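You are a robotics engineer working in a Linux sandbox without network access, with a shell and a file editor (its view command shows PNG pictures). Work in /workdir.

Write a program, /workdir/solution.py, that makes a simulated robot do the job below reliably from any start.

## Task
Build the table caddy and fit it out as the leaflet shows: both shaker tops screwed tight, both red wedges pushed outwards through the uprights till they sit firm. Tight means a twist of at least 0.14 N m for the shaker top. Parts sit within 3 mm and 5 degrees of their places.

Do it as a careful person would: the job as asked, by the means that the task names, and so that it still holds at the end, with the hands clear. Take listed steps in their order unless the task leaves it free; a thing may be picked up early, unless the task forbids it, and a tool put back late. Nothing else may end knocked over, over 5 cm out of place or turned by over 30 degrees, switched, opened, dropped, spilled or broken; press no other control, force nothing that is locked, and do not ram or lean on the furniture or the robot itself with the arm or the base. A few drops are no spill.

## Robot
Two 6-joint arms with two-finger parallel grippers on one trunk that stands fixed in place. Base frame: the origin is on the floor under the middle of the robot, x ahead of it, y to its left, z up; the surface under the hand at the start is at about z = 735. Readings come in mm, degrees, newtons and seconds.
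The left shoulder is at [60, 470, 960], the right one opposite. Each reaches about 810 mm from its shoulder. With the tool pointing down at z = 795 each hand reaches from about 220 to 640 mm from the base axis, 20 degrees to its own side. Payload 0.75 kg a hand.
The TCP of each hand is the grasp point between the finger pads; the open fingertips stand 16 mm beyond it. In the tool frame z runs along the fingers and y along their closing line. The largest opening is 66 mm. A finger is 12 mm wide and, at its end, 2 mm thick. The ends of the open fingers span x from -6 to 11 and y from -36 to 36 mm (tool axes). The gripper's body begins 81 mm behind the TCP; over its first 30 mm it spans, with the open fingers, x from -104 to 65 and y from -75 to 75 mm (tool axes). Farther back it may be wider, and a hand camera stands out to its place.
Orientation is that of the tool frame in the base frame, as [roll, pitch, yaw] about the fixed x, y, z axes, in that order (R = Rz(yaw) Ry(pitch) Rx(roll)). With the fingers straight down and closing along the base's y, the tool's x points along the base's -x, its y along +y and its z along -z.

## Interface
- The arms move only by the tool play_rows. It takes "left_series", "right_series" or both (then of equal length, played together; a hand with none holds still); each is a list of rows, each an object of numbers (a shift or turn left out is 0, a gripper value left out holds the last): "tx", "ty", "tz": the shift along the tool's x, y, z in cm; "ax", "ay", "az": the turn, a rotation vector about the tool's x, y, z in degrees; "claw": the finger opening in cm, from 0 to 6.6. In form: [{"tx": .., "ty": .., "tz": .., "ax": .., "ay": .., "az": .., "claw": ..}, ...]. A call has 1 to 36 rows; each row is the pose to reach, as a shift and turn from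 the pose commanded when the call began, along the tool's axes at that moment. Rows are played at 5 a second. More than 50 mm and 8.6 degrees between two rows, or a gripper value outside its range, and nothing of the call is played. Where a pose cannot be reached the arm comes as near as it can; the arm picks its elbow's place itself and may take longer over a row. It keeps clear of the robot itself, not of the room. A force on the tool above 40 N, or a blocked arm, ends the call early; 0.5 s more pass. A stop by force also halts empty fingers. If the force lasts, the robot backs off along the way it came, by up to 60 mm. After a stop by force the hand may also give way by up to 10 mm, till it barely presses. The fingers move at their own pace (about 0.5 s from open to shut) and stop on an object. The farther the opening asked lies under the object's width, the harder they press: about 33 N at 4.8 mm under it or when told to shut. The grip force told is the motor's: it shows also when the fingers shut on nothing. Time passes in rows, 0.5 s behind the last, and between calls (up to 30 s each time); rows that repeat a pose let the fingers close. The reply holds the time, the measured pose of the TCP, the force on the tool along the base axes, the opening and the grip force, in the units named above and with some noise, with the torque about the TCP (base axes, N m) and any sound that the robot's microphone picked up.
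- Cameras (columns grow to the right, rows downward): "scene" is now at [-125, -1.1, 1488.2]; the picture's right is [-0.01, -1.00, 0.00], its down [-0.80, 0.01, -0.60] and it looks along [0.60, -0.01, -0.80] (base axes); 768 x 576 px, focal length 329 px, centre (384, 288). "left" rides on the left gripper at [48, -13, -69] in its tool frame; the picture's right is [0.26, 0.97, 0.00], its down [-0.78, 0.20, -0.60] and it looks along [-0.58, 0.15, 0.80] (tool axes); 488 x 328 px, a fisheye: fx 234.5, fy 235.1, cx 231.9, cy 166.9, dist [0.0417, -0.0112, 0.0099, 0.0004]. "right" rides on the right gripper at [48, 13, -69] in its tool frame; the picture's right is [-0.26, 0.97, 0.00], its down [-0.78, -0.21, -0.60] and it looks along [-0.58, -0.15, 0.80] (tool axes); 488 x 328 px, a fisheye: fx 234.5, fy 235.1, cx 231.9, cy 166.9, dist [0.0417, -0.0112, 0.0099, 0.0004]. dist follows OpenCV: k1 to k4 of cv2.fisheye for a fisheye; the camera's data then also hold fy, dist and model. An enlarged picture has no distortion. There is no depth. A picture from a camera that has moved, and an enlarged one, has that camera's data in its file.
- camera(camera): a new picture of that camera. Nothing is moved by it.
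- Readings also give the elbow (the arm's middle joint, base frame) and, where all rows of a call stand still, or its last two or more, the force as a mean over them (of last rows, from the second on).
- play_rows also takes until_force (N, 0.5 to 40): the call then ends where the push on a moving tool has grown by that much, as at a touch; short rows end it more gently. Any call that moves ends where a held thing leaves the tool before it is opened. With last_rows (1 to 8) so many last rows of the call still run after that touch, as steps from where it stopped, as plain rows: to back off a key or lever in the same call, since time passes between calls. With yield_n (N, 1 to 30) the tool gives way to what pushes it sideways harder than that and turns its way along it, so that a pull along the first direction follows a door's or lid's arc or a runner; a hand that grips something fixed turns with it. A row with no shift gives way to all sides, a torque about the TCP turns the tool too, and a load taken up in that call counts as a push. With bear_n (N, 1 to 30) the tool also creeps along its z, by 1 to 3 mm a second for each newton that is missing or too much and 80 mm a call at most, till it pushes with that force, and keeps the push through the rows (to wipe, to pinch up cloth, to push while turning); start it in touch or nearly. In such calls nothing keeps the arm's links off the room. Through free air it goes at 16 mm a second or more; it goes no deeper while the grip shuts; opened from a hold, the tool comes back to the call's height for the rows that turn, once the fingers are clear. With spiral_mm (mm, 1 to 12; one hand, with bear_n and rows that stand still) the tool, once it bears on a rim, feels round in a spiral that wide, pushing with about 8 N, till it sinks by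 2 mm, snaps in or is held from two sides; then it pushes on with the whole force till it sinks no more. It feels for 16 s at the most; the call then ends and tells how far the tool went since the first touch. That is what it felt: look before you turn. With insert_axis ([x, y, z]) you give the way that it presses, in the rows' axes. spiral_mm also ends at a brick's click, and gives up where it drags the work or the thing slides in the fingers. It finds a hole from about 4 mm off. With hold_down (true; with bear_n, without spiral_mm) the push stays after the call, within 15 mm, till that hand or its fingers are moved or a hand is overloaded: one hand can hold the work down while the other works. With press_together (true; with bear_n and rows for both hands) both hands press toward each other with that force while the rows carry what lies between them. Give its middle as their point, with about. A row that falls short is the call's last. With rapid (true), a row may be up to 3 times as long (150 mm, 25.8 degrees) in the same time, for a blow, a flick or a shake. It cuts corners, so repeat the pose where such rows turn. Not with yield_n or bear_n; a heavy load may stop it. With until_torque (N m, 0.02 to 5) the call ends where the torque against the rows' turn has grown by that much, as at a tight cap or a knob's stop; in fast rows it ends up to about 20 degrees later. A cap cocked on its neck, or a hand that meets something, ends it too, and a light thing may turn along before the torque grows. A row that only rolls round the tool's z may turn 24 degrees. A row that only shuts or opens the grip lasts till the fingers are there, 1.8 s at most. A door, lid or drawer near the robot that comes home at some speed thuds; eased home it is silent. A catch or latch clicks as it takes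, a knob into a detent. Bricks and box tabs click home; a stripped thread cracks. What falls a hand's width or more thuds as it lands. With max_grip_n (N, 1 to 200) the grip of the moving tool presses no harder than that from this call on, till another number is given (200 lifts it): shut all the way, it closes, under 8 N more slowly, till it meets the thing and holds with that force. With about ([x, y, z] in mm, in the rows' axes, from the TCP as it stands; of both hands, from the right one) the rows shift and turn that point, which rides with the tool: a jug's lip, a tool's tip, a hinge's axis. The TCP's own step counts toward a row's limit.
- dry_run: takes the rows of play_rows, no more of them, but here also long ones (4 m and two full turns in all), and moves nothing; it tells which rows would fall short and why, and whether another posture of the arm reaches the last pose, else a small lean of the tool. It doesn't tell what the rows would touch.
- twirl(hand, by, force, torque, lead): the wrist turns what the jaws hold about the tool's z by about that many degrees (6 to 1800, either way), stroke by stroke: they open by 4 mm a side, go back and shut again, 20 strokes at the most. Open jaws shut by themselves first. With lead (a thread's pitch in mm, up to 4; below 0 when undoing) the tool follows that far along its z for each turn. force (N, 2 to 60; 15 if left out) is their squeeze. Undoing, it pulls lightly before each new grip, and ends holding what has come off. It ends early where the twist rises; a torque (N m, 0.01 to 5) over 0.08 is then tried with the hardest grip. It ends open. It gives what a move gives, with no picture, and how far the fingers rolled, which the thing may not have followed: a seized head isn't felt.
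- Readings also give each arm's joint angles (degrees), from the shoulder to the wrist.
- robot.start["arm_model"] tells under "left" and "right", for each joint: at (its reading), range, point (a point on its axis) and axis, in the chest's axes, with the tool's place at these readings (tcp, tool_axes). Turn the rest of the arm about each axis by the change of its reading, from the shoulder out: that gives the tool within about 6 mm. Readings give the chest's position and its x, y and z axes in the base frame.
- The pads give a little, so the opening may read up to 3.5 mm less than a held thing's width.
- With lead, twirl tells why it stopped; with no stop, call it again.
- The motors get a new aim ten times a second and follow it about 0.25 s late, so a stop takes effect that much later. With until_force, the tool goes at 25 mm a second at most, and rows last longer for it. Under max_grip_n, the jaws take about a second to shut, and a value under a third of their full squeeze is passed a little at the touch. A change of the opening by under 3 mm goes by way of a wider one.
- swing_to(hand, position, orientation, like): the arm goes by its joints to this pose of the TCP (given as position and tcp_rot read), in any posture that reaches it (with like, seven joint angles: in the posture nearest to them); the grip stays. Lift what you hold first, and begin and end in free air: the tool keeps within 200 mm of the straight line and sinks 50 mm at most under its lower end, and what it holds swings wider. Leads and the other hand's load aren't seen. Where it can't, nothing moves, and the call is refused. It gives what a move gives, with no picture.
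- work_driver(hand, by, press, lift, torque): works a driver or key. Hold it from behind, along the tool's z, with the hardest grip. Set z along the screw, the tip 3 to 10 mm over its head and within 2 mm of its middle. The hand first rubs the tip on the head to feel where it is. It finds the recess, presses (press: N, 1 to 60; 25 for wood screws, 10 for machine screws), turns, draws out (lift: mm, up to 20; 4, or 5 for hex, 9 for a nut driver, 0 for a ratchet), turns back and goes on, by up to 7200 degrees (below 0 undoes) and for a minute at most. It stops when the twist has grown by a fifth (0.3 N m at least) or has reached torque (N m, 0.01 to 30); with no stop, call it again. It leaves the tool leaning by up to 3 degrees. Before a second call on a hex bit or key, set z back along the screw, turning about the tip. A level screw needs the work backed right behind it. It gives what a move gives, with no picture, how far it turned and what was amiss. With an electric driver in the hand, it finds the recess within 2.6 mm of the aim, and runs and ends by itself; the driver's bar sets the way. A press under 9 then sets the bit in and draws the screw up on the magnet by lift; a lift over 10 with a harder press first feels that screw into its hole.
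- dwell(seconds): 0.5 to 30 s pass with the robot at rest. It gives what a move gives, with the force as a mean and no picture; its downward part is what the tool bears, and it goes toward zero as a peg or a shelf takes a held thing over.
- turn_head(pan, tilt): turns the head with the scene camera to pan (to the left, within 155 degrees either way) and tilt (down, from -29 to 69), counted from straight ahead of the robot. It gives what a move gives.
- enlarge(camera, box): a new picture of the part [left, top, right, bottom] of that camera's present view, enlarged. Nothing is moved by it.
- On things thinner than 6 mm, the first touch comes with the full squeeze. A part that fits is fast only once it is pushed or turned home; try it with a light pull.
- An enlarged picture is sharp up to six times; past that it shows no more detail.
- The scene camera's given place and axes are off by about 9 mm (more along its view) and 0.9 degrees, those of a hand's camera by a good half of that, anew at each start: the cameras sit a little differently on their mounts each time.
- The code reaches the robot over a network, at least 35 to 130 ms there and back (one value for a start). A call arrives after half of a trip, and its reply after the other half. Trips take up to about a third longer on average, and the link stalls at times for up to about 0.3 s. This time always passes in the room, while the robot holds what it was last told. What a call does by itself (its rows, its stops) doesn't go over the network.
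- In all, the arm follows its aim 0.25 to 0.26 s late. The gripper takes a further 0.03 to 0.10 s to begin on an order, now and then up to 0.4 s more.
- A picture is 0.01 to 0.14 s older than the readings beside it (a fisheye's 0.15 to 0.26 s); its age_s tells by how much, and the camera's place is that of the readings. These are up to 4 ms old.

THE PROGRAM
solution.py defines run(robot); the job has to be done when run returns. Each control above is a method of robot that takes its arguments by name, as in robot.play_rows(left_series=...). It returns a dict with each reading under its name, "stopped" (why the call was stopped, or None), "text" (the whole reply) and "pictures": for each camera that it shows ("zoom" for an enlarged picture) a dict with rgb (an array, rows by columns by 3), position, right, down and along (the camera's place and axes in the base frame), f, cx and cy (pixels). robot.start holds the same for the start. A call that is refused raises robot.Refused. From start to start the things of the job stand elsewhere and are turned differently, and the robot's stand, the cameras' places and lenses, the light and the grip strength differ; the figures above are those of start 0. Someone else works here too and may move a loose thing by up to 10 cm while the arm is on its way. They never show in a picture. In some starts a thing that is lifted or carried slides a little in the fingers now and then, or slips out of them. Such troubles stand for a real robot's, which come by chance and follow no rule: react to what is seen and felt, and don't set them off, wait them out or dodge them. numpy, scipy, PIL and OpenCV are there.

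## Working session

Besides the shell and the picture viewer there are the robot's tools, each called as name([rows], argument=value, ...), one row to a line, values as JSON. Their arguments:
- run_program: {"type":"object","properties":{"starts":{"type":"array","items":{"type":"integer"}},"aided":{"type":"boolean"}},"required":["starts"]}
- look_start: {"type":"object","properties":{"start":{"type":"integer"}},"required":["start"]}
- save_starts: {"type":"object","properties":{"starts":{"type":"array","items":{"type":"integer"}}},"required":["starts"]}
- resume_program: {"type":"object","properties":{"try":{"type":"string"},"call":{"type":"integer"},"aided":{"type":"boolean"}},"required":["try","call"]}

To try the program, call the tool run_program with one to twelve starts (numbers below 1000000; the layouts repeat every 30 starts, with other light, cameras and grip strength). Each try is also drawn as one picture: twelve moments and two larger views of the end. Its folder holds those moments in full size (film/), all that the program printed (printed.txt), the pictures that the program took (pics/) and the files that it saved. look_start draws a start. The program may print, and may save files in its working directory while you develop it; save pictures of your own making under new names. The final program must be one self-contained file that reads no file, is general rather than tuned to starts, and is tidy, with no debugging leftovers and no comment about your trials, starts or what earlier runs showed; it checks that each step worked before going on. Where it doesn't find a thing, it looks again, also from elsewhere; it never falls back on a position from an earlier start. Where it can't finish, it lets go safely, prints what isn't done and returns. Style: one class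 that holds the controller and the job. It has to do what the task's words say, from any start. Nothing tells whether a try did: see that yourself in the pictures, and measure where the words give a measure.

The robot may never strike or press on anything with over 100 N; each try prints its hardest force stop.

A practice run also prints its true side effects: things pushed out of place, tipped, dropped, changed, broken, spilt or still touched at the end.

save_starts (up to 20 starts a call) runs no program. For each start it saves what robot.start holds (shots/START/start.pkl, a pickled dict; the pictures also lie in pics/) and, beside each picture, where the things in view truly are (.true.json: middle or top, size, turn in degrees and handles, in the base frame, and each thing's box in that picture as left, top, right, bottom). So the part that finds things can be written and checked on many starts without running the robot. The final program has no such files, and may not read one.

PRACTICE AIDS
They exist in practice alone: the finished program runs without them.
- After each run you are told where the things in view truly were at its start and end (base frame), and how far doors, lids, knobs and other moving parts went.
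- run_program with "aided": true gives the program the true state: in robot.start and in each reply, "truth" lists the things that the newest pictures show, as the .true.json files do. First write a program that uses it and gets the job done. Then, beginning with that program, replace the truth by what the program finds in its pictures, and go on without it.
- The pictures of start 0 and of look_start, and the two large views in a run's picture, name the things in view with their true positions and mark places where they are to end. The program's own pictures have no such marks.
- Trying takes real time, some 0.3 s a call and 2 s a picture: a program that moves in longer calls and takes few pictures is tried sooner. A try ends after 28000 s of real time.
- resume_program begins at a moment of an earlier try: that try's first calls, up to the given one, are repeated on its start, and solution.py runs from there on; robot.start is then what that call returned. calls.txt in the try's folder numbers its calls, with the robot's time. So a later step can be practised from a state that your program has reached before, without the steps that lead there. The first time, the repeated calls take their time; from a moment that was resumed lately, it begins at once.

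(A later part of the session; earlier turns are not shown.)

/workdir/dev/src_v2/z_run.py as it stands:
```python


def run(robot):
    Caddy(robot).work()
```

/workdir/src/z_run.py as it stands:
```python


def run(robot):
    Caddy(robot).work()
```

```bash
cd /workdir && cat src/c_vision.py src/f_find.py
```

```text
# ---------------------------------------------------------------- pictures

BINS = 8


def camera_pose(picture):
    u, _, v = np.linalg.svd(np.c_[picture["right"], picture["down"], picture["along"]])
    return pose(u @ v, picture["position"])


def make_view(picture):
    """A picture prepared for the search for edges."""
    lab = cv2.cvtColor(picture["rgb"].astype(np.float32) / 255, cv2.COLOR_RGB2Lab)
    lab = cv2.GaussianBlur(lab, (0, 0), 0.8) * np.float32([1, 1.3, 1.3])
    logs = np.log(cv2.GaussianBlur(picture["rgb"].astype(np.float32), (0, 0), 0.8) + 6)
    return Record(rgb=picture["rgb"], lab=lab, tint=logs[..., :2] - logs[..., 1:], distances=None,
                  size=np.array(lab.shape[1::-1]),
                  focal=np.array([picture["f"], picture.get("fy", picture["f"])]),
                  centre=np.array([picture["cx"], picture["cy"]]) - 0.5,
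                  bend=picture.get("dist") if picture.get("model") == "fisheye" else None)


def project(view, points):
    """Pixels of points given in the camera's axes."""
    if view.bend is None:
        return view.centre + view.focal * points[..., :2] / np.maximum(points[..., 2:], 1.0)
    radius = norm(points[..., :2])[..., None] + 1e-9
    angle = np.arctan2(radius, points[..., 2:])
    angle = angle * (1 + sum(k * angle ** (2 * i + 2) for i, k in enumerate(view.bend)))
    return view.centre + view.focal * points[..., :2] * angle / radius


def in_picture(view, pixels, border=3):
    return np.all((pixels > border) & (pixels < view.size - 1 - border), axis=-1)


def edge_distances(view):
    """For each edge direction, the distance from every pixel to such an edge."""
    if view.distances is None:
        gx = cv2.Sobel(view.lab, cv2.CV_32F, 1, 0, scale=0.125)
        gy = cv2.Sobel(view.lab, cv2.CV_32F, 0, 1, scale=0.125)
        xx, yy, xy = (gx * gx).sum(2), (gy * gy).sum(2), (gx * gy).sum(2)
        angle, strength = 0.5 * np.arctan2(2 * xy, xx - yy), np.sqrt(xx + yy)
        low = max(0.9, 3.0 * float(np.median(strength[::4, ::4])))
        edges = cv2.Canny((100 * strength * np.cos(angle)).astype(np.int16),
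                          (100 * strength * np.sin(angle)).astype(np.int16),
                          100 * low, 180 * low, L2gradient=True) > 0
        turns = angle[edges] / np.pi * BINS
        view.distances = np.empty((BINS,) + edges.shape, np.float32)
        for k in range(BINS):
            free = np.ones(edges.shape, np.uint8)
            free[edges] = np.abs((turns - k + BINS / 2) % BINS - BINS / 2) > 0.95
            view.distances[k] = np.minimum(cv2.distanceTransform(free, cv2.DIST_L2, 3), 300)
    return view.distances


def edge_nearness(view, pixels, normals, scale):
    """Near 1 where an edge with that normal lies within about scale pixels."""
    bins = np.rint(np.arctan2(normals[..., 1], normals[..., 0]) / np.pi * BINS).astype(int) % BINS
    at = np.clip(np.rint(pixels), 0, view.size - 1).astype(int)
    distance = edge_distances(view)[bins, at[..., 1], at[..., 0]]
    return np.where(in_picture(view, pixels, 0), 1 / (1 + (distance / scale) ** 2), 0.3)


def edges_across(view, pixels, normals, reach):
    """Offsets and strengths (0 to 1) of the edges met along each normal."""
    steps = np.arange(-reach - 2, reach + 3, dtype=np.float32)
    along = normals[:, ::-1] * [1, -1]
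    profile = 0
    for side in (-1.5, 0, 1.5):
        grid = (pixels + side * along)[:, None] + steps[:, None] * normals[:, None]
        profile = profile + cv2.remap(view.lab, grid.astype(np.float32), None, cv2.INTER_LINEAR,
                                      borderMode=cv2.BORDER_REPLICATE) / 3
    slope = norm(profile[:, 2:] - profile[:, :-2]) / 2
    before, here, after = slope[:, :-2], slope[:, 1:-1], slope[:, 2:]
    peak = (here >= before) & (here > after)
    fine = np.where(peak, 0.5 * (after - before) / np.maximum(2 * here - before - after, 1e-6), 0)
    clear = np.maximum(here - 0.6, 0) ** 2
    return steps[2:-2] + fine, peak * clear / (clear + 1.0)


def solid_length(shape, points, eye):
    """How much of the shape lies on the way from each point to the eye."""
    total = np.zeros(len(points))
    rays = eye - points
    nearest = np.clip(((shape.centre - points) * rays).sum(1) / (rays * rays).sum(1), 0, 1)
    near = np.flatnonzero(norm(points + nearest[:, None] * rays - shape.centre) < shape.radius)
    for sign, planes in shape.pieces if len(near) else ():
        slope = rays[near] @ planes[:, :3].T
        slope[np.abs(slope) < 1e-9] = 1e-9
        crossing = -(points[near] @ planes[:, :3].T + planes[:, 3]) / slope
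        first = np.maximum(np.where(slope < 0, crossing, 0).max(1), 0)
        last = np.minimum(np.where(slope > 0, crossing, 1).min(1), 1)
        total[near] += sign * np.maximum(last - first, 0)
    return total * norm(rays)


def in_sight(points, eye, blockers):
    """Which points are hidden from the eye by none of the (shape, pose) pairs."""
    free = np.ones(len(points), bool)
    for shape, place in blockers:
        free[free] = solid_length(shape, local(place, points[free]), local(place, eye)) < 0.4
    return free


def outline(shape, eye):
    """Points, directions and weights of the edges that an eye in the shape's frame sees."""
    rows = [shape.edges]
    for radius, low, high in shape.barrels:
        spread = np.arccos(min(radius / max(norm(eye[:2]), 1e-6), 1))
        heights = np.arange(low + 1, high - 0.5, 2.0)
        for angle in np.arctan2(eye[1], eye[0]) + np.array([spread, -spread]):
            side = np.tile([radius * np.cos(angle), radius * np.sin(angle), 0, 0, 0, 1, 1], (len(heights), 1))
            side[:, 2] = heights
            rows.append(side)
    rows = np.vstack(rows)
    rows = rows[solid_length(shape, rows[:, :3], eye) < 0.4]
    return rows[:, :3], rows[:, 3:6], rows[:, 6]


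# ---------------------------------------------------------------- fitting

def spread(mm, degrees):
    """The doubt of a pose: its columns are twists of one standard deviation."""
    deviations = np.r_[np.broadcast_to(mm, 3), np.radians(np.broadcast_to(degrees, 3))]
    return np.diag(deviations)[:, deviations > 0]


def frame(start, doubt=np.zeros((6, 0)), pivot=None, carrier=None):
    """A pose to be fitted. It also follows whatever its carrier is found to do."""
    return Record(start=start, pose=start, doubt=doubt, carrier=carrier,
                  pivot=start[:3, 3] if pivot is None else pivot)


def sighting(view, camera, shape, body, blockers=()):
    """A shape in a picture; camera and body are frames, blockers (shape, frame) pairs."""
    return Record(view=view, camera=camera, shape=shape, body=body, blockers=blockers,
                  count=0, match=0.0)


def motion_at(item, point):
    """How the unknowns move a frame, as twists about the given point."""
    motion = item.motion.copy()
    motion[:3] -= skew(point - item.pivot) @ motion[3:]
    return motion


def link_frames(sightings):
    """Numbers the unknowns of all frames; returns the frames, carriers first, and the count."""
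    frames = []

    def add(item):
        if item is not None and not any(item is known for known in frames):
            add(item.carrier)
            frames.append(item)

    for seen in sightings:
        for item in [seen.camera, seen.body] + [body for _, body in seen.blockers]:
            add(item)
    total, first = sum(item.doubt.shape[1] for item in frames), 0
    for item in frames:
        item.columns = slice(first, first + item.doubt.shape[1])
        first = item.columns.stop
        item.motion = np.zeros((6, total)) if item.carrier is None else motion_at(item.carrier, item.pivot)
        item.motion[:, item.columns] = item.doubt
    return frames, total


def set_frames(frames, unknowns):
    for item in frames:
        item.pose = item.start
        if item.doubt.shape[1]:
            item.pose = twisted(item.start, item.doubt @ unknowns[item.columns], item.pivot)
        if item.carrier is not None:
            item.pose = item.carrier.pose @ inverse(item.carrier.start) @ item.pose


def choose_edges(seen):
    eye = seen.camera.pose[:3, 3]
    points, directions, weights = outline(seen.shape, local(seen.body.pose, eye))
    world = apply(seen.body.pose, points)
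    ahead = local(seen.camera.pose, world)
    slant = norm(np.cross(directions @ seen.body.pose[:3, :3].T, unit(world - eye)))
    keep = (ahead[:, 2] > 8) & in_picture(seen.view, project(seen.view, ahead)) & (slant > 0.2)
    keep[keep] = in_sight(world[keep], eye, [(shape, body.pose) for shape, body in seen.blockers
                                             if body is not seen.body])
    seen.points, seen.directions, seen.weights = points[keep], directions[keep], (weights * slant)[keep]


def linearise(seen):
    """Pixels and normals of a sighting's edges, and how the unknowns move the pixels."""
    camera, body = seen.camera.pose, seen.body.pose
    world = apply(body, seen.points)
    ahead = local(camera, world)
    pixels = project(seen.view, ahead)
    slope = np.stack([(project(seen.view, ahead + 0.01 * row) - pixels) * 100 for row in camera[:3, :3]], 2)
    along = unit(np.einsum("nij,nj->ni", slope, seen.directions @ body[:3, :3].T))
    motion = motion_at(seen.body, body[:3, 3]) - motion_at(seen.camera, body[:3, 3])
    by_twist = np.concatenate([slope, np.cross((world - body[:3, 3])[:, None], slope)], 2)
    return pixels, along[:, ::-1] * [1, -1], by_twist @ motion


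def search(sightings, frames, unknowns, columns):
    """Finds some of the unknowns roughly, by drawing samples ever closer round the best ones."""
    random = np.random.default_rng(0)
    unknowns = unknowns.copy()
    root = 1.3 * np.eye(len(unknowns[columns]))
    stride = max(1, sum(len(seen.points) for seen in sightings) // 260)
    for stage in range(14):
        set_frames(frames, unknowns)
        steps = random.standard_normal(((250 if stage == 0 else 80) * len(root), len(root))) @ root.T
        steps[0] = 0
        score, weight, widest = 0, 1e-9, 0
        for seen in sightings:
            every = max(1, min(stride, len(seen.points) // 40))
            pixels, normals, slope = (a[::every] for a in linearise(seen))
            moves = (steps @ slope[..., columns].reshape(-1, len(root)).T).reshape(len(steps), -1, 2)
            width = np.sqrt((moves[:50] ** 2).mean())
            weights = seen.weights[::every]
            score = score + edge_nearness(seen.view, pixels + moves, normals, max(1.5, 0.25 * width)) @ weights
            weight, widest = weight + weights.sum(), max(widest, width)
        score = score / weight - 0.003 * ((unknowns[columns] + steps) ** 2).sum(1)
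        best = steps[np.argsort(-score)[:5 * len(root)]]
        share = np.exp(-3 * np.arange(len(best)) / len(best))
        offsets = (best - best[0]) * np.sqrt(share / share.sum())[:, None]
        root = np.linalg.cholesky(0.45 * offsets.T @ offsets + 0.08 * root @ root.T)
        unknowns[columns] += best[0]
        if widest < 1.5:
            break
    return unknowns


def search_frames(sightings, frames, unknowns):
    """Searches for one frame after the other, the most doubtful first."""
    slopes = [linearise(seen)[2] for seen in sightings]
    widths = np.array([[np.sqrt((slope[..., item.columns] ** 2).sum(2).mean()) for slope in slopes]
                       for item in frames])
    for k in np.argsort(-widths.max(1)):
        if widths[k].max() > 1.5:
            touched = [seen for seen, width in zip(sightings, widths[k]) if width > 0.01]
            unknowns = search(touched, frames, unknowns, frames[k].columns)
    return unknowns


def refine(sightings, frames, unknowns, blurs):
    """Draws the edges onto those in the pictures; returns the unknowns and their precision."""
    precision = np.eye(len(unknowns))
    for blur in blurs:
        set_frames(frames, unknowns)
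        precision, pull = np.eye(len(unknowns)), -unknowns
        for seen in sightings:
            pixels, normals, slope = linearise(seen)
            offsets, strengths = edges_across(seen.view, pixels, normals, int(3 * blur + 1))
            belief = strengths * np.exp(-0.5 * (offsets / blur) ** 2)
            found = belief.sum(1)
            seen.misses = (belief * offsets).sum(1) / (found + 1e-9)
            seen.found = found / (found + 0.1)
            trust = seen.weights * seen.found
            trust = trust / (0.3 + trust.sum() / 150)
            rows = np.einsum("ni,nij->nj", normals, slope)
            precision = precision + (rows.T * trust) @ rows
            pull = pull + rows.T @ (trust * seen.misses)
            seen.count = float(seen.weights.sum())
            seen.match = float(seen.weights ** 2 @ (found > 0.12) / (seen.weights ** 2).sum())
        unknowns = unknowns + np.linalg.solve(precision, pull)
    set_frames(frames, unknowns)
    return unknowns, precision


def fit(sightings, wide=True):
    """Fits all frames of the sightings. Returns the share of edges found and the covariance."""
    frames, total = link_frames(sightings)
    unknowns = np.zeros(total)

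    def usable():
        set_frames(frames, unknowns)
        for seen in sightings:
            choose_edges(seen)
            seen.count = seen.match = 0.0
        return [seen for seen in sightings if len(seen.points) > 5]

    shown = usable()
    if wide and shown:
        unknowns = search_frames(shown, frames, unknowns)
        shown = usable()
    unknowns, _ = refine(shown, frames, unknowns, (2.5, 2.0, 1.6, 1.3))
    shown = usable()
    unknowns, precision = refine(shown, frames, unknowns, (1.1, 0.9, 0.7, 0.7))
    count = sum(seen.count for seen in shown)
    return Record(count=count, match=sum(seen.match * seen.count for seen in shown) / (count + 1e-9),
                  covariance=np.linalg.inv(precision), surprise=float(norm(unknowns)))


# ---------------------------------------------------------------- finding parts

def silhouettes(view, camera, bodies):
    """Which pixels the (shape, pose) pairs cover."""
    mask = np.zeros(view.size[::-1], np.uint8)
    for shape, place in bodies:
        for hull in shape.hulls:
            ahead = local(camera, apply(place, hull))
            if (ahead[:, 2] > 8).sum() > 2:
                pixels = np.clip(project(view, ahead[ahead[:, 2] > 8]), -9000, 9000)
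                cv2.fillConvexPoly(mask, cv2.convexHull(np.rint(pixels).astype(np.int32)), 1)
    return mask > 0


def likeness(view, kind):
    """For each pixel, from 0 to 1, how well it has the colour of that kind of part."""
    return 1 / (1 + (((view.tint - kind.colour[0]) / kind.colour[1]) ** 2).sum(2) ** 2)


def colour_share(view, camera, kind, place, blockers):
    """How well the part's visible pixels have its colour."""
    shown = silhouettes(view, camera, [(kind.shape, place)]) & ~silhouettes(view, camera, blockers)
    return likeness(view, kind)[shown].sum() / (shown.sum() + 1)


def planar(states):
    """Poses from rows of x, y, z and the turn about z."""
    states = np.asarray(states, float)
    poses = np.zeros(states.shape[:-1] + (4, 4)) + np.eye(4)
    poses[..., 0, 0] = poses[..., 1, 1] = np.cos(states[..., 3])
    poses[..., 1, 0] = np.sin(states[..., 3])
    poses[..., 0, 1] = -poses[..., 1, 0]
    poses[..., :3, 3] = states[..., :3]
    return poses


def on_level(view, camera, pixels, z):
    """The points at that height which the pixels of an undistorted picture show."""
    rays = np.c_[(pixels - view.centre) / view.focal, np.ones(len(pixels))] @ camera[:3, :3].T
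    return camera[:3, 3] + rays * ((z - camera[2, 3]) / np.minimum(rays[:, 2:], -1e-3))


def outlines_round(shape, rest, across, above, random, sides=16):
    """A sample of the visible edges (points, and points further along) from each side."""
    samples = []
    for angle in np.arange(sides) * 2 * np.pi / sides:
        points, directions, weights = outline(shape, local(rest, [across * np.cos(angle), across * np.sin(angle), above]))
        chosen = random.choice(len(points), 120, p=weights ** 3 / (weights ** 3).sum())
        samples.append(apply(rest, np.vstack([points[chosen], points[chosen] + directions[chosen]])))
    return np.array(samples)


def propose(view, camera, kind, rest, known, level, allowed):
    """(score, pose) pairs at which a part lying so explains a patch of its colour and its edges."""
    random, radius = np.random.default_rng(0), kind.shape.radius
    like, middle, eye = likeness(view, kind), apply(rest, kind.shape.centre), camera[:3, 3]
    patches = cv2.erode(((like > 0.55) & ~known).astype(np.uint8), np.ones((3, 3)))
    seeds = on_level(view, camera, np.argwhere(patches)[:, ::-1], level + middle[2])
    seeds = seeds[allowed(seeds)]
    seeds = seeds[np.unique(np.rint(seeds[:, :2] * 5 / radius) @ [1, 1e4], return_index=True)[1]]
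    if not len(seeds):
        return []
    body = apply(rest, random.choice(kind.beads[:, :3], 60)) - middle
    half = np.abs(body).max(0)
    body = middle + np.vstack([body * (1 - np.minimum(2 / half, 0.5)), body * (1.08 + 5 / half)])
    inside, outside = np.where(known, 0.5, like), np.where(known, 0.6, like)
    sight = np.median(eye - seeds, axis=0)
    edges = outlines_round(kind.shape, rest, norm(sight[:2]), sight[2], random)

    def scores(states, blur=None):
        poses = inverse(camera) @ planar(states)
        pixels = project(view, carried(poses, body))
        shown = in_picture(view, pixels, 0)
        u, v = np.moveaxis(np.clip(np.rint(pixels), 0, view.size - 1).astype(int), -1, 0)
        score = (np.where(shown, inside[v, u], 0.4)[:, :60].mean(1)
                 - 0.6 * np.where(shown, outside[v, u], 0.6)[:, 60:].mean(1))
        if blur:
            bearing = np.arctan2(eye[1] - states[:, 1], eye[0] - states[:, 0]) - states[:, 3]
            seen = edges[np.rint(bearing / (2 * np.pi) * len(edges)).astype(int) % len(edges)]
            pixels, further = np.split(project(view, seen @ poses[:, :3, :3].swapaxes(1, 2) + poses[:, None, :3, 3]), 2, 1)
            scale = max(1.5, blur * view.focal[0] / norm(sight))
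            score = 0.6 * score + edge_nearness(view, pixels, (further - pixels)[..., ::-1] * [1, -1], scale).mean(1)
        return score

    states = np.c_[random.choice(seeds[:, :2], 2500), np.full(2500, level), random.uniform(-np.pi, np.pi, 2500)]
    score = scores(states)
    states = states[np.argsort(-score)[:min(500, 1 + (score > 0.15).sum())]]
    score = scores(states, 0.08 * radius)
    for stage, size in enumerate(0.22 * 0.68 ** np.arange(9)):
        states = states[np.argsort(-score)[:50 - 4 * stage]]
        steps = random.standard_normal((len(states), 14, 4)) * size * [radius, radius, 0, 1.5]
        steps[:, 0] = 0
        tried = states[:, None] + steps
        score = scores(tried.reshape(-1, 4), 0.35 * size * radius).reshape(len(states), -1)
        states, score = tried[np.arange(len(states)), score.argmax(1)], score.max(1)
    found = []
    for k in np.argsort(-score):
        place = planar(states[k]) @ rest
        if score[k] > 0.45 and not any(alike(kind, place, other, 0.3 * radius, 15) for _, other in found):
            found.append((score[k], place))
    return found


def nearest_turn(kind, place, like):
    """Of the poses in which the part looks the same, the one turned most like the given one."""
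    twins = place @ kind.turns
    return twins[np.einsum("nij,ij->n", twins[:, :3, :3], like[:3, :3]).argmax()]


def misfit(kind, first, second):
    """Distance of the centres and angle in degrees between two poses of a part."""
    distance = norm(apply(first, kind.shape.centre) - apply(second, kind.shape.centre))
    if kind.symmetry > 4:
        return distance, lean(inverse(first) @ second)
    return distance, gap(nearest_turn(kind, first, second), second)[1]


def alike(kind, first, second, mm, degrees):
    distance, angle = misfit(kind, first, second)
    return distance < mm and angle < degrees
```

```bash
cd /workdir && cat src/b_shapes.py; cat dev/spy.py dev/m0.py dev/fake.py; cat show.sh; cat dev/lib.py
```

```text
# ---------------------------------------------------------------- shapes

def new_shape():
    """Cameras see its edges and barrels; convex pieces, added or cut out, hide; solids collide."""
    return Record(edges=np.zeros((0, 7)), barrels=[], pieces=[], hulls=[], solids=np.zeros((0, 7)))


def rectangle(length, width, z, x=0.0, y=0.0):
    return np.array([[x + a * length / 2, y + b * width / 2, z] for a, b in ((1, 1), (-1, 1), (-1, -1), (1, -1))])


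def circle(radius, z, x=0.0, y=0.0, sides=40):
    angles = np.arange(sides) * 2 * np.pi / sides
    return np.c_[x + radius * np.cos(angles), y + radius * np.sin(angles), np.full(sides, z)]


def rounded(length, width, radius, z):
    middles = rectangle(length - 2 * radius, width - 2 * radius, z)
    return np.array([middle + radius * np.array([np.cos(a), np.sin(a), 0]) for k, middle in enumerate(middles)
                     for a in (k + np.linspace(0, 1, 5)) * np.pi / 2])


def add_line(shape, points, step, weight=1.0, closed=True):
    points = np.asarray(points, float)
    for start, end in zip(points, np.roll(points, -1, 0) if closed else points[1:]):
        length = norm(end - start)
        count = max(1, int(length / step + 0.5))
        if length > 0.8:
            places = start + np.outer((np.arange(count) + 0.5) / count, end - start)
            shape.edges = np.vstack([shape.edges, np.c_[places, np.tile([*unit(end - start), weight], (count, 1))]])


def add_piece(shape, sign, *rings):
    hull = ConvexHull(np.vstack(rings))
    shape.pieces.append((sign, np.unique(hull.equations.round(6), axis=0)))
    if sign > 0:
        shape.hulls.append(hull.points[hull.vertices])
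        shape.corners = np.vstack(shape.hulls)
        shape.centre = (shape.corners.min(0) + shape.corners.max(0)) / 2
        shape.half = shape.corners.max(0) - shape.centre
        shape.radius = norm(shape.corners - shape.centre).max()


def add_hole(shape, ring, thickness, bevel, step=2.5):
    """A hole through a board, bevelled at both ends; ring(wider, z) gives its outline."""
    rings = [ring(bevel, 0), ring(0, bevel), ring(0, thickness - bevel), ring(bevel, thickness)]
    for points, weight in zip(rings, (0.6, 0.7, 1.0, 0.6)):
        add_line(shape, points, step, weight)
    for lower, upper in zip(rings, rings[1:]):
        add_piece(shape, -1, lower, upper)


def add_slot(shape, length, width, x, y, thickness, bevel):
    add_hole(shape, lambda more, z: rectangle(length + 2 * more, width + 2 * more, z, x, y), thickness, bevel)


def add_bore(shape, radius, x, y, thickness, bevel):
    add_hole(shape, lambda more, z: circle(radius + more, z, x, y), thickness, bevel, 9)


def add_solid(shape, x, y, z, rounding=0.0):
    """A box between the given limits, with its upright edges rounded."""
    limits = np.array([x, y, z], float)
    shape.solids = np.vstack([shape.solids, [*limits.mean(1), *np.ptp(limits, axis=1) / 2, rounding]])


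def add_prism(shape, first, second, step):
    add_line(shape, first, step)
    add_line(shape, second, step)
    for ends in zip(first, second):
        add_line(shape, ends, step, closed=False)


def block_shape(*blocks):
    shape = new_shape()
    for limits in blocks:
        add_piece(shape, 1, list(itertools.product(*limits)))
        add_solid(shape, *limits)
    return shape


def board_shape(length, width, thickness, slot, bevel):
    shape = new_shape()
    bottom, top = (rounded(length - 0.15, width - 0.15, 8, z) for z in (0.3, thickness - 0.3))
    add_line(shape, bottom, 5)
    add_line(shape, top, 5)
    add_piece(shape, 1, bottom, top, *[rounded(length - 8, width - 8, 8, z) for z in (0, thickness)])
    for x in (-POST, POST):
        add_slot(shape, *slot, x, 0, thickness, bevel)
    return shape


def turned_shape(rings, barrel, *profiles):
    """A round part: its visible rings and the profiles of its pieces, as (radius, height)."""
    shape = new_shape()
    shape.barrels.append(barrel)
    for radius, z in rings:
        add_line(shape, circle(radius, z, sides=48), 9)
    for profile in profiles:
        add_piece(shape, 1, *[circle(radius, z, sides=24) for radius, z in profile])
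        radius = max(radius for radius, _ in profile)
        add_solid(shape, (-radius, radius), (-radius, radius), (profile[0][1], profile[-1][1]), radius)
    return shape


def slotted_shape(length, width, thickness, slot, bevel):
    shape = board_shape(length, width, thickness, slot, bevel)
    add_solid(shape, (slot[0] / 2 - POST, POST - slot[0] / 2), (-width / 2, width / 2), (0, thickness))
    for side in (-1, 1):
        add_solid(shape, (-length / 2, length / 2), (slot[1] / 2 * side, width / 2 * side), (0, thickness))
        add_solid(shape, ((POST + slot[0] / 2) * side, length / 2 * side), (-16, 16), (0, thickness))
    return shape


def plate_shape():
    shape = board_shape(256, 200, 8, (13.2, 35.2), 1.14)
    add_bore(shape, 16.9, 0, ROUND_ROW, 8, 1.14)
    add_solid(shape, (-128, 128), (-100, 24.6), (0, 8))
    add_solid(shape, (-128, 128), (89.4, 100), (0, 8))
    add_solid(shape, (-13.6, 13.6), (24, 90), (0, 8))
    for side in (-1, 1):
        add_slot(shape, 64.8, 64.8, SQUARE_PITCH * side, SQUARE_ROW, 8, 1.14)
        add_bore(shape, 21.9, ROUND_PITCH * side, ROUND_ROW, 8, 1.14)
        add_solid(shape, (78.4 * side, 128 * side), (24, 90), (0, 8))
    return shape


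def upright_shape():
    def face(half, x):
        return np.array([(x, y, z) for y, z in half] + [(x, -y, z) for y, z in half[::-1]])

    shape = new_shape()
    steps = [[(13.4, 0), (14.9, 1.5), (14.9, 15)], [(21.9, 15), (21.9, 44.8)],
             [(16.9, 44.8), (16.9, 183.6), (15.5, 185)], [(11.9, 185), (11.9, 224.9), (8.9, 227.9)]]
    side, slot = sum(steps, []), [(5.55, 198.2), (5.55, 212.3)]
    for half in (side, slot):
        add_prism(shape, face(half, -5.72), face(half, 5.72), 3)
    for half in steps + [slot]:
        add_piece(shape, -1 if half is slot else 1, face(half, -5.72), face(half, 5.72))
    for half in steps:
        add_solid(shape, (-5.8, 5.8), (-half[1][0], half[1][0]), (half[0][1], half[-1][1]))
    return shape


def holder_shape():
    def half(z):
        return 28.6 + 6.08 * z / 118

    def square(z, inset=0.0):
        return rectangle(2 * (half(z) - inset), 2 * (half(z) - inset), z)

    def add(points, step, weight=1.0, inset=0.0):
        for angle in range(0, 360, 90):
            add_line(shape, apply(turn(Z, angle), [(half(z) - inset, y, z) for y, z in points]), step, weight, False)

    shape = new_shape()
    add([(half(0), 0), (half(118), 118)], 4)
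    add([(-half(0), 0), (-15.9, 0), (-12.4, 8.9), (12.4, 8.9), (15.9, 0), (half(0), 0)], 3)
    for z in (24, 26.5, 40, 42.5, 76, 78.5, 92, 94.5):
        add([(-half(z), z), (half(z), z)], 9, 0.6)
    for inset in (0, 5.1):
        add([(inset - half(118), 118.2), (-17, 112), (17, 112), (half(118) - inset, 118.2)], 3, inset=inset)
    add_piece(shape, 1, square(0), square(112))
    add_piece(shape, -1, square(14, 5.1), square(112, 5.1))
    add_solid(shape, (-30.6, 30.6), (-30.6, 30.6), (0, 65))
    for side in (-1, 1):
        add_solid(shape, (28.6 * side, 33.9 * side), (-34, 34), (65, 113))
        add_solid(shape, (-34, 34), (28.6 * side, 33.9 * side), (65, 113))
    return shape


def wedge_shape():
    shape = new_shape()
    sections = [np.array([(x, half, 0), (x, half, z), (x, -half, z), (x, -half, 0)])
                for x, half, z in ((-27.85, 4.9, 16.5), (24, 4.9, 9), (27.85, 3, 8.5))]
    add_line(shape, sections[0], 1.5)
    add_line(shape, sections[-1], 1.5)
    for line in zip(*sections):
        add_line(shape, line, 2, closed=False)
    add_piece(shape, 1, *sections)
    add_solid(shape, (-28, 0), (-5, 5), (0, 16))
    add_solid(shape, (0, 28), (-5, 5), (0, 12))
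    return shape


def slab_shape(length, width, bottom, top, step):
    """A block of which only the outline of the top is looked for."""
    shape = block_shape([(-length / 2, length / 2), (-width / 2, width / 2), (bottom, top)])
    add_line(shape, rectangle(length, width, top), step)
    return shape


def rack_shape():
    shape = block_shape([(-70, 70), (-35, 35), (0, 18)])
    add_prism(shape, rectangle(139.8, 69.8, 0), rectangle(139.8, 69.8, 17.8), 4)
    return shape


def finger_shape(side):
    """A finger of the shut gripper, in the tool's frame."""
    def at(corners, thickness=None):
        return [(x, side * (7.48 * (16 - z) / 71 + x / 80 - 0.15 + (thickness(z) if thickness else 0)), z)
                for x, z in corners]

    def tapering(z):
        return min(1.14 + 0.37 * (15.44 - z), 24)

    shape = new_shape()
    front, tip, heel, back = (18.13, -35), (8.63, 15.44), (-1.3, 15.2), (-24.9, -50)
    window = [(-15.06, -50), (2.26, -1.81), (9.52, -40)]
    add_line(shape, at([front, tip, heel, back]), 1.5, closed=False)
    add_line(shape, at(window), 1.5, 0.7, closed=False)
    add_line(shape, at([front, tip], tapering), 1.5, closed=False)
    for corners in ([tip, front, window[2], window[1]], [heel, back, window[0], window[1]], [tip, heel, window[1]],
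                    [(10, -40), front, (33, -48), (33, -58), (27, -80), (10, -80)],
                    [back, (20, -54), (20, -80), (-25, -80)]):
        add_piece(shape, 1, at(corners), at(corners, tapering))
    return shape



# ================================================================ development harness
import time, pickle, traceback, os, io, sys
def _refs(): return {**{k:v for k,v in globals().items() if k.isupper() and isinstance(v,Record)},**{'S%d'%i:v for i,v in enumerate(STEPS)},**{k+'.shape':v.shape for k,v in globals().items() if k.isupper() and isinstance(v,Record) and hasattr(v,'shape')}}
def freeze(s):
    ids={id(v):k for k,v in _refs().items()}; f=io.BytesIO()
    class P(pickle.Pickler):
        def persistent_id(p,o): return ids.get(id(o))
    d={k:v for k,v in vars(s).items() if k not in ('robot','troubles','reply','servo','states','t0','events')}
    d['lenses']={k:Record(focal=v.focal,centre=v.centre,bend=v.bend,size=v.size) for k,v in s.lenses.items()}
    P(f).dump(d); return f.getvalue()
def thaw(s,b):
    R=_refs()
    class U(pickle.Unpickler):
        def persistent_load(u,k): return R[k]
    vars(s).update(U(io.BytesIO(b)).load())
    for h,a in s.arms.items(): vars(a).update({**vars(new_arm(h)),**vars(a)})
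    for t in s.things+s.missing: vars(t).update({**vars(new_thing(None)),**vars(t)})
np.set_printoptions(precision=2,suppress=True,linewidth=200)
KN={'caddy base':BASE,'pierced plate':PLATE,'handle bar':BAR,'dark upright':UPRIGHT,'lacquered holder':HOLDER,'red wedge':WEDGE,'spice shaker':SHAKER,'shaker top':TOP,'toothpick pot':POT}
ALLK={k.name:k for k in [*KN.values(),RACK,BENCH]}
U6=np.array([1,1,1,57.3,57.3,57.3])
class Counted:
    def __init__(s,r): s.r=r; s.n=0; s.start=r.start; s.Refused=r.Refused; s.truth=None; s.t=0; s.wall=0
    def __getattr__(s,k):
        def f(**a):
            s.n+=1; t0=time.time(); r=getattr(s.r,k)(**a); s.wall+=time.time()-t0; s.t=r.get('t',s.t)
            if r.get('truth'): s.truth=r['truth']
            if r.get('stopped') or 'sound' in r['text'] or 'out of reach' in r['text']: s.spy.event(k,r['stopped'],'|',' '.join(l for l in r['text'].split('\n') if not l.startswith(('left_','right_','chest','head','t:')))[:400])
            return r
        return f
class Spy(Caddy):
    verbose=False
    def __init__(s,robot):
        super().__init__(Counted(robot)); s.t0=time.time(); s.servo=[]; os.makedirs('dbg',exist_ok=True); s.states={}; s.events=[]; s.robot.spy=s
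    def log(s,*a): print('[%d %.0fs]'%(s.robot.n,s.robot.t),*a)
    def save(s): s.states[s.robot.n]=freeze(s)
    def restore(s,b):
        thaw(s,b)
        s.note(s.robot.dwell(seconds=0.5))
    def note(s,r):
        if 'left_position' in r: super().note(r)
    def measure(s,views,doubts,arm=None,wide=True):
        t0=time.time(); r=super().measure(views,doubts,arm,wide)
        s.log('measure',[v.camera[0] for v in views],'m%.2f n%d s%.1f %.1fs'%(r.match,r.count,r.surprise,time.time()-t0),'tool %s'%(twist_between(r.tool.start,r.tool.pose)*U6).round(1) if arm else '',
              *['| %s m%.2f n%d %s'%(e.thing.kind.name,e.match,e.count,(twist_between(e.thing.pose,e.pose)*U6).round(1)) for e,(_,d) in zip(r.things,doubts) if d.shape[1] and e.count])
        ims=[]
        for v in views:
            im=v.rgb[:,:,::-1].copy()
            for g in r.sightings:
                if g.view is v and g.count:
                    for p,f in zip(project(v,local(g.camera.pose,apply(g.body.pose,g.points))),g.found): cv2.circle(im,(int(p[0]*16),int(p[1]*16)),12,(0,255,0) if f>0.5 else (255,0,255),-1,cv2.LINE_AA,4)
            ims.append(np.pad(im,((0,576-len(im)),(0,0),(0,0))))
        cv2.imwrite('dbg/%04d.jpg'%s.robot.n,np.hstack(ims),[1,85])
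        return r
    def detect(s,t,*a,**k):
        r=super().detect(t,*a,**k); s.log('detect',t.kind.name,r and (centre_of(t).round(1),round(heading(t.pose),1),round(lean(t.pose)))); return r
    def lose(s,t): s.event('LOST',t.kind.name); super().lose(t)
    def event(s,*a): s.log('!!',*a); s.events.append('%d %s'%(s.robot.n,' '.join(map(str,a))[:70]))
    def set_opening(s,arm,o):
        super().set_opening(arm,o)
        if o<46 and o!=14: s.log('  grip',o,'w',arm.width,'F',s.reply[arm.hand+'_grasp_force'])
    def recover(s):
        s.event(sys.exc_info()[1],[f.name for f in traceback.extract_tb(sys.exc_info()[2]) if f.name!='f'][2:]); s.truths(); super().recover()
    def enrol(s,t,st):
        r=super().enrol(t,st); s.log('enrol',st.name,r,np.round(misfit(t.kind,t.pose,s.base.pose@st.seat),1)); s.truths(t.kind.name.split()[-1]); return r
    def top_height(s,*a):
        h=super().top_height(*a); s.log('height %.1f'%h); s.truths('shaker'); return h
    def drive(s,arm,path,opening=None,free=True,forces=(0,0,0),**o):
        q0=arm.joints; p0=arm.bias.copy(); super().drive(arm,path,opening,free,forces,**o)
        e=twist_between(s.tool(arm,path[-1]),s.tool(arm))*U6
        s.servo.append(dict(n=s.robot.n,h=arm.hand,q0=q0,path=path,q=arm.joints,push=p0,way=arm.way.copy(),free=free,load=arm.load and arm.load.kind.name,F=s.reply[arm.hand+'_ft_force'],T=s.reply[arm.hand+'_ft_torque']))
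        if s.verbose or not free and len(path)!=2: s.log('  drive',arm.hand[0],len(path),'' if free else 'contact','err',e.round(1),'dq',np.degrees(arm.joints-path[-1]),'F',s.reply[arm.hand+'_ft_force'],'T',s.reply[arm.hand+'_ft_torque'],*(['oT',s.reply[s.other(arm).hand+'_ft_torque'][2]] if len(path)==1 else []),'w',arm.width)
    def truths(s,only=''):
        T=s.robot.camera(camera='scene').get('truth') or []
        for t in T:
            if t['name']=='caddy base': s.tb=shift(*t['centre'][:2],t['foot_top_z'][0])@turn(Z,t['yaw']-180*(np.sin(np.radians(t['yaw']))>0))
        s.T=T
        if T and hasattr(s,'tb'): s.log('TRUTH base',s.tb[:3,3],round(heading(s.tb)),*['| %s %s z%s y%d t%s'%(t['name'].split()[-1],local(s.tb,t['centre'])[:2].round(1),t['foot_top_z'][0]-735,(t['yaw']-heading(s.tb)+180)%360-180,t['tilt']) for t in T if t['name']!='caddy base' and only in t['name'] and norm(local(s.tb,t['centre'])[:2])<140])
        if s.base.pose is not None: s.log('SEEN',*['| %s %s t%.1f'%(t.kind.name.split()[-1],local(s.base.pose,t.pose[:3,3]).round(1),lean(t.pose)) for t in s.things if t.seat is not None and only in t.kind.name])
    def verdict(s):
        s.truths(); out=[]
        for st in STEPS if s.T else []:
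            want=s.tb@st.seat@shift(0,0,-5.7*(st.kind is TOP)); E=[]
            for t in s.T:
                if KN.get(t['name']) is st.kind:
                    p=shift(*t['centre'][:2],t['foot_top_z'][0])@turn(Z,t['yaw']); E.append((norm(p[:3,3]-want[:3,3]),max(misfit(st.kind,p,want)[1],t['tilt']),local(want,p[:3,3])[0]))
            e=min(E,default=(-1,-1,0)); out.append(st.kind.name.split()[-1][:2]+('%.1f'%e[0] if st.kind is not WEDGE else '%+.1f(%.1f)'%(e[2],e[0]))+('/%.0f'%e[1] if e[1]>1.5 else ''))
        return ' '.join(out)
    def finish(s):
        v=s.verdict(); s.log('wall %.0f robot %.0f'%(time.time()-s.t0,s.robot.wall)); pickle.dump(dict(servo=s.servo,states=s.states),open('log.pkl','wb'))
        print('\n'*3+' '*2500); print('EVENTS',' ; '.join(s.events[:8])); print('END',next(s.duties(),['ok'])[0],v,'wall %.0f'%(time.time()-s.t0))
def traced(name):
    g=getattr(Spy,name)
    def f(s,*a,**k):
        s.save()
        s.log('>>',name,*[getattr(x,'hand',None) or getattr(x,'name',None) or x.kind.name for x in a if isinstance(x,Record) and (hasattr(x,'hand') or hasattr(x,'name') or hasattr(x,'kind'))])
        return g(s,*a,**k)
    setattr(Spy,name,f)
for _n in 'survey calibrate place_base pick set_aside set_down drag install fit_in release recover screw run_down tighten drive_wedge inspect find rub'.split(): traced(_n)
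def run(robot):
    s=Spy(robot)
    try:
        if 'STATE' in globals(): s.restore(STATE)
        main(s)
    except Exception: print(traceback.format_exc())
    s.save(); s.finish()
def main(s): s.work()
exec(open('/workdir/dev/lib.py').read())
import traceback
class Fake(Off):
    reply={h+k:v for h in SIDE for k,v in (('_ft_torque',[0,0,0]),('_grasp_force',2))}
    def drive(s,arm,path,opening=None,free=True,forces=0):
        if opening is not None: arm.width=opening
        s.rows+=len(path); arm.joints=path[-1]
        if arm.load is not None: arm.load.pose=s.tool(arm)@arm.grip
    def set_opening(s,arm,o): arm.width=o if o else arm.plan.width
    def sight(s,*a,**k): return True
    def review(s): pass
    def sight_load(s,*a,**k): return True
    def take_hold(s,t,plan):
        s.out.append('%s%s%d'%(plan.arm.hand[0].upper(),t.kind.name.split()[-1][:2],round((180-lean(plan.hold))/10))); super().take_hold(t,plan)
    def set_aside(s,*a): s.out.append('*'); super().set_aside(*a)
    def choose_station(s):
        t=time.time(); way=super().choose_station(); way is None or s.out.append('(%d,%d,%d %.0fs)'%(way[-1][0,3],way[-1][1,3],heading(way[-1]),time.time()-t)); return way
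    def tighten(s,*a): super().tighten(*a); return True
    def regrip(s,arm,path): arm.joints=path[0]
    def drive_wedge(s,st): super().drive_wedge(st); s.occupant(st).fast=True
    def route(s,*a):
        r=super().route(*a)
        if r is None: s.out.append('!')
        return r
    def release(s,arm):
        t=arm.load; super().release(arm)
        if t and t.kind not in (BASE,WEDGE): t.pose=shift(0,0,2)@t.pose
    def recover(s):
        e=sys.exc_info()[1]; raise ValueError('%r %s'%(e,[f.name for f in traceback.extract_tb(e.__traceback__)][1:]))
import builtins
for n in eval(sys.argv[1]):
    c=stage(Fake(),n); c.rows=0; c.out=[]; t0=time.time(); print=lambda *a:0
    try: c.work()
    except ValueError as e: c.out.append('\n   FAIL %s'%e)
    builtins.print(n,' '.join(c.out).replace('* ','*').replace('0/','' ),c.rows,'%.0fs'%(time.time()-t0),flush=True)
#!/bin/bash
# show.sh run from to [width]
awk -v a=$2 -v b=$3 '/^\[[0-9]+ /{n=substr($1,2)+0} n>=a&&n<=b' runs/$1/printed.txt | grep -v '^ *$' | sed 's/dq \[[^]]*\]//; s/-0\. /0 /g; s/\. / /g; s/\[ */[/g; s/ *\]/]/g; s/ [0-9.]*s tool/ T/; s/ [0-9]*s\]/]/'"; s/', '//g; s/'//g" | tr -s ' ' | cut -c1-${4:-170}
import glob,pickle,sys,time
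_src=''.join(open(_f).read() for _f in sorted(glob.glob('/workdir/src/[a-y]_*.py'))); open('/tmp/all.py','w').write(_src)
exec(compile(_src,'/tmp/all.py','exec'))
np.set_printoptions(precision=2,suppress=True,linewidth=170)
def draw(sightings,view=None,scale=1,crop=None):
    view=view or sightings[0].view
    im=cv2.resize(view.rgb[:,:,::-1],None,fx=scale,fy=scale,interpolation=cv2.INTER_CUBIC).copy()
    allp=[]
    for s in sightings:
        if s.view is not view or len(s.points)<=5: continue
        px=(project(view,local(s.camera.pose,apply(s.body.pose,s.points)))+0.5)*scale-0.5
        allp.append(px)
        fo=getattr(s,'found',None)
        if fo is None or len(fo)!=len(px): fo=np.ones(len(px))
        for p,f in zip(px,fo):
            cv2.circle(im,(int(p[0]*16),int(p[1]*16)),12,(0,255,0) if f>0.5 else (255,0,255),-1,cv2.LINE_AA,4)
    if crop and allp:
        a=np.vstack(allp); lo=np.maximum(a.min(0)-crop,0).astype(int); hi=(a.max(0)+crop).astype(int)
        im=im[lo[1]:hi[1],lo[0]:hi[0]]
    return im
def grid(ims,cols,name='/workdir/pics/m.png'):
    H=max(i.shape[0] for i in ims); W=max(i.shape[1] for i in ims); o=[]
    for i in ims:
        c=np.zeros((H,W,3),np.uint8); c[:i.shape[0],:i.shape[1]]=i; o.append(c)
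    while len(o)%cols: o.append(o[0]*0)
    cv2.imwrite(name,np.vstack([np.hstack(o[r:r+cols]) for r in range(0,len(o),cols)]))
def tpose(t): return shift(t['centre'][0],t['centre'][1],t['foot_top_z'][0])@turn(Z,t['yaw'])
def fitdims(groups,makers,params,free,iters=4,sig=3.0,blurs=(1.2,0.8,0.7)):
    """groups: lists of sightings with .key ; makers[key](params)->shape. Gauss-Newton on dims with poses eliminated."""
    from scipy.spatial import cKDTree
    state=[]
    for g in groups:
        fr,n=link_frames(g)
        z=np.zeros(n)
        for f in fr:
            if f.doubt.shape[1] and f.carrier is None:
                D=f.pose@inverse(f.start); tw=np.r_[apply(D,f.pivot)-f.pivot,rotation_vector(D)]
                z[f.columns]=np.linalg.lstsq(f.doubt,tw,rcond=None)[0]
        state.append(z)
    p0=dict(params)
    for it in range(iters):
        sh={k:m(params) for k,m in makers.items()}
        dsh=[{k:m({**params,n:params[n]+1e-3}) for k,m in makers.items()} for n in free]
        H=np.eye(len(free))/sig**2; b=np.array([p0[n]-params[n] for n in free])/sig**2; ms=[]; Ks=[]
        for gi,g in enumerate(groups):
            fr,n=link_frames(g); set_frames(fr,state[gi])
            for s in g:
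                if getattr(s,'key',None) in sh: s.shape=sh[s.key]
                choose_edges(s)
            g=[s for s in g if len(s.points)>5]
            z,_=refine(g,fr,state[gi],blurs); state[gi]=z
            refine(g,fr,z,blurs[-1:]); set_frames(fr,z)
            A=np.zeros((n+len(free),)*2); A[:n,:n]=np.eye(n); c=np.r_[-z,np.zeros(len(free))]
            for s in g:
                px,nr,sl=linearise(s); rows=np.einsum('ni,nij->nj',nr,sl); J=np.zeros((len(px),len(free)))
                if getattr(s,'key',None) in sh:
                    eye=local(s.body.pose,s.camera.pose[:3,3])
                    def pts(x): return outline(Record(**{**vars(x),'pieces':[]}),eye)[0]
                    P=pts(s.shape); idx=cKDTree(P).query(s.points)[1]
                    for j,d in enumerate(dsh):
                        Q=pts(d[s.key])
                        if len(Q)!=len(P) or np.abs(Q-P).max()==0: continue
                        J[:,j]=((project(s.view,local(s.camera.pose,apply(s.body.pose,Q[idx])))-px)*nr).sum(1)*1e3
                R=np.c_[rows,J]; w=s.weights*s.found
                A+=(R.T*w)@R; c+=R.T@(w*s.misses); ms.append(s.match)
            K=np.linalg.solve(A[:n,:n],A[:n,n:]) if n else np.zeros((0,len(free)))
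            H+=A[n:,n:]-A[n:,:n]@K; b+=c[n:]-K.T@c[:n]; Ks.append(K)
        d=np.linalg.solve(H,b)
        for nme,x in zip(free,d): params[nme]+=x
        for gi,K in enumerate(Ks): state[gi]=state[gi]-K@d; set_frames(link_frames(groups[gi])[0],state[gi])
    sd=np.sqrt(np.diag(np.linalg.inv(H)))
    print('match %.2f'%np.mean(ms),' '.join('%s=%.2f(%.2f)'%(n,params[n],s) for n,s in zip(free,sd)))
def scatter(series,w=260,h=220):
    im=np.full((h,w,3),255,np.uint8); a=np.vstack([np.c_[x,y] for x,y in series]); lo=a.min(0)-1e-6; hi=a.max(0)+1e-6
    f=lambda x,y:(int(8+(x-lo[0])/(hi[0]-lo[0])*(w-16)),int(h-16-(y-lo[1])/(hi[1]-lo[1])*(h-30)))
    cv2.line(im,f(0,lo[1]),f(0,hi[1]),(200,)*3); cv2.line(im,f(lo[0],0),f(hi[0],0),(200,)*3); cv2.rectangle(im,(0,0),(w-1,h-1),(0,0,0))
    for k,(x,y) in enumerate(series):
        for p in zip(x,y): cv2.circle(im,f(*p),2,[(255,0,0),(0,160,0),(0,0,255),(200,0,200),(0,160,220),(0,0,0)][k%6],-1)
    cv2.putText(im,'x %.2f..%.2f y %.2f..%.2f'%(lo[0],hi[0],lo[1],hi[1]),(4,h-3),0,.4,(0,0,0))
    return im
import json
KN={'caddy base':BASE,'pierced plate':PLATE,'handle bar':BAR,'dark upright':UPRIGHT,'lacquered holder':HOLDER,'red wedge':WEDGE,'spice shaker':SHAKER,'shaker top':TOP,'toothpick pot':POT}
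def layout(n):
    import re
    blk=open('/workdir/tab.txt').read().split('== ')[1:]
    b=[x for x in blk if int(x.split()[0])==n][0]; out=[]
    for l in b.split('\n')[1:]:
        m=re.match(r'\s+([a-z ]+?)\s+(\[.*?\]) (\[.*?\]) (\S+) (\S+) (\[.*?\])',l)
        if m and m[1] in KN: c=eval(m[2]); out.append(new_thing(KN[m[1]],shift(c[0],c[1],eval(m[6])[0])@turn(Z,float(m[4]))))
    return out
def stage(c,n):
    c.things=layout(n); p=c.all_of(PLATE)[0].pose
    rack=new_thing(RACK,shift(p[0,3]+55,p[1,3]-550,TABLE)@turn(Z,-90)); c.things.append(rack)
    c.table.pose=rack.pose@turn(Z,90)@shift(40,250,0); c.fixtures+=[(BACK_OF_TABLE,c.table.pose),(BATTENS,p)]
    for a in c.arms.values():
        a.joints=c.solve(a,shift(300,700*SIDE[a.hand],1080)@DOWN); s=SIDE[a.hand]
        a.mount=camera_pose(dict(right=[0.26*s,.97,0],down=[-.78,.2*s,-.6],along=[-.58,.15*s,.8],position=[48,-13*s,-69]))
    c.scene=camera_pose(dict(right=[0,-1,0],down=[-.743,0,-.669],along=[.669,0,-.743],position=[-121,0,1494]))
    c.base,=c.all_of(BASE); c.missing=[]; c.surveyed=True
    for a in c.arms.values(): a.fixes=[0]*7
    return c
_spy=open('/workdir/dev/spy.py').read(); exec(_spy[:_spy.index("np.set_printoptions")])
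class Off(Caddy):
    def __init__(s): super().__init__(Record(Refused=KeyboardInterrupt,start=None))
    def note(s,r): pass
def state(run,n,s=None):
    s=s or Off(); S=pickle.load(open(f'/workdir/runs/{run}/log.pkl','rb'))['states']; thaw(s,S[max(k for k in S if k<=n)]); return s
```

```bash
cd /workdir && ls; ls tries 2>/dev/null | tail -30; cat build.py; cat dev/ed.py
```

```text
build.py
dev
mont.py
pics
runs
shots
show.sh
solution.py
src
start0
tab.py
tab.txt
import sys,glob,pickle
# build.py final | build.py main_file [run_dir call]
src=''.join(open(f).read() for f in sorted(glob.glob('/workdir/src/[a-y]_*.py')))
if sys.argv[1]=='final': src+=open('/workdir/src/z_run.py').read()
else:
    src+=open('/workdir/dev/spy.py').read()+open(sys.argv[1]).read()
    if len(sys.argv)>2: src+='\nSTATE=%r\n'%pickle.load(open(f'/workdir/runs/{sys.argv[2]}/log.pkl','rb'))['states'][int(sys.argv[3])]
compile(src,'solution.py','exec'); open('/workdir/solution.py','w').write(src)
def sub(p,*pairs):
    p='/workdir/src/'+p+'.py' if '/' not in p else p
    s=open(p).read()
    for a,b in pairs:
        assert a in s,(p,a); s=s.replace(a,b)
    open(p,'w').write(s)
def cut(p,a,b,new):
    p='/workdir/src/'+p+'.py' if '/' not in p else p
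    s=open(p).read(); i=s.index(a); j=s.index(b,i+1) if b else len(s); open(p,'w').write(s[:i]+new+s[j:])
```

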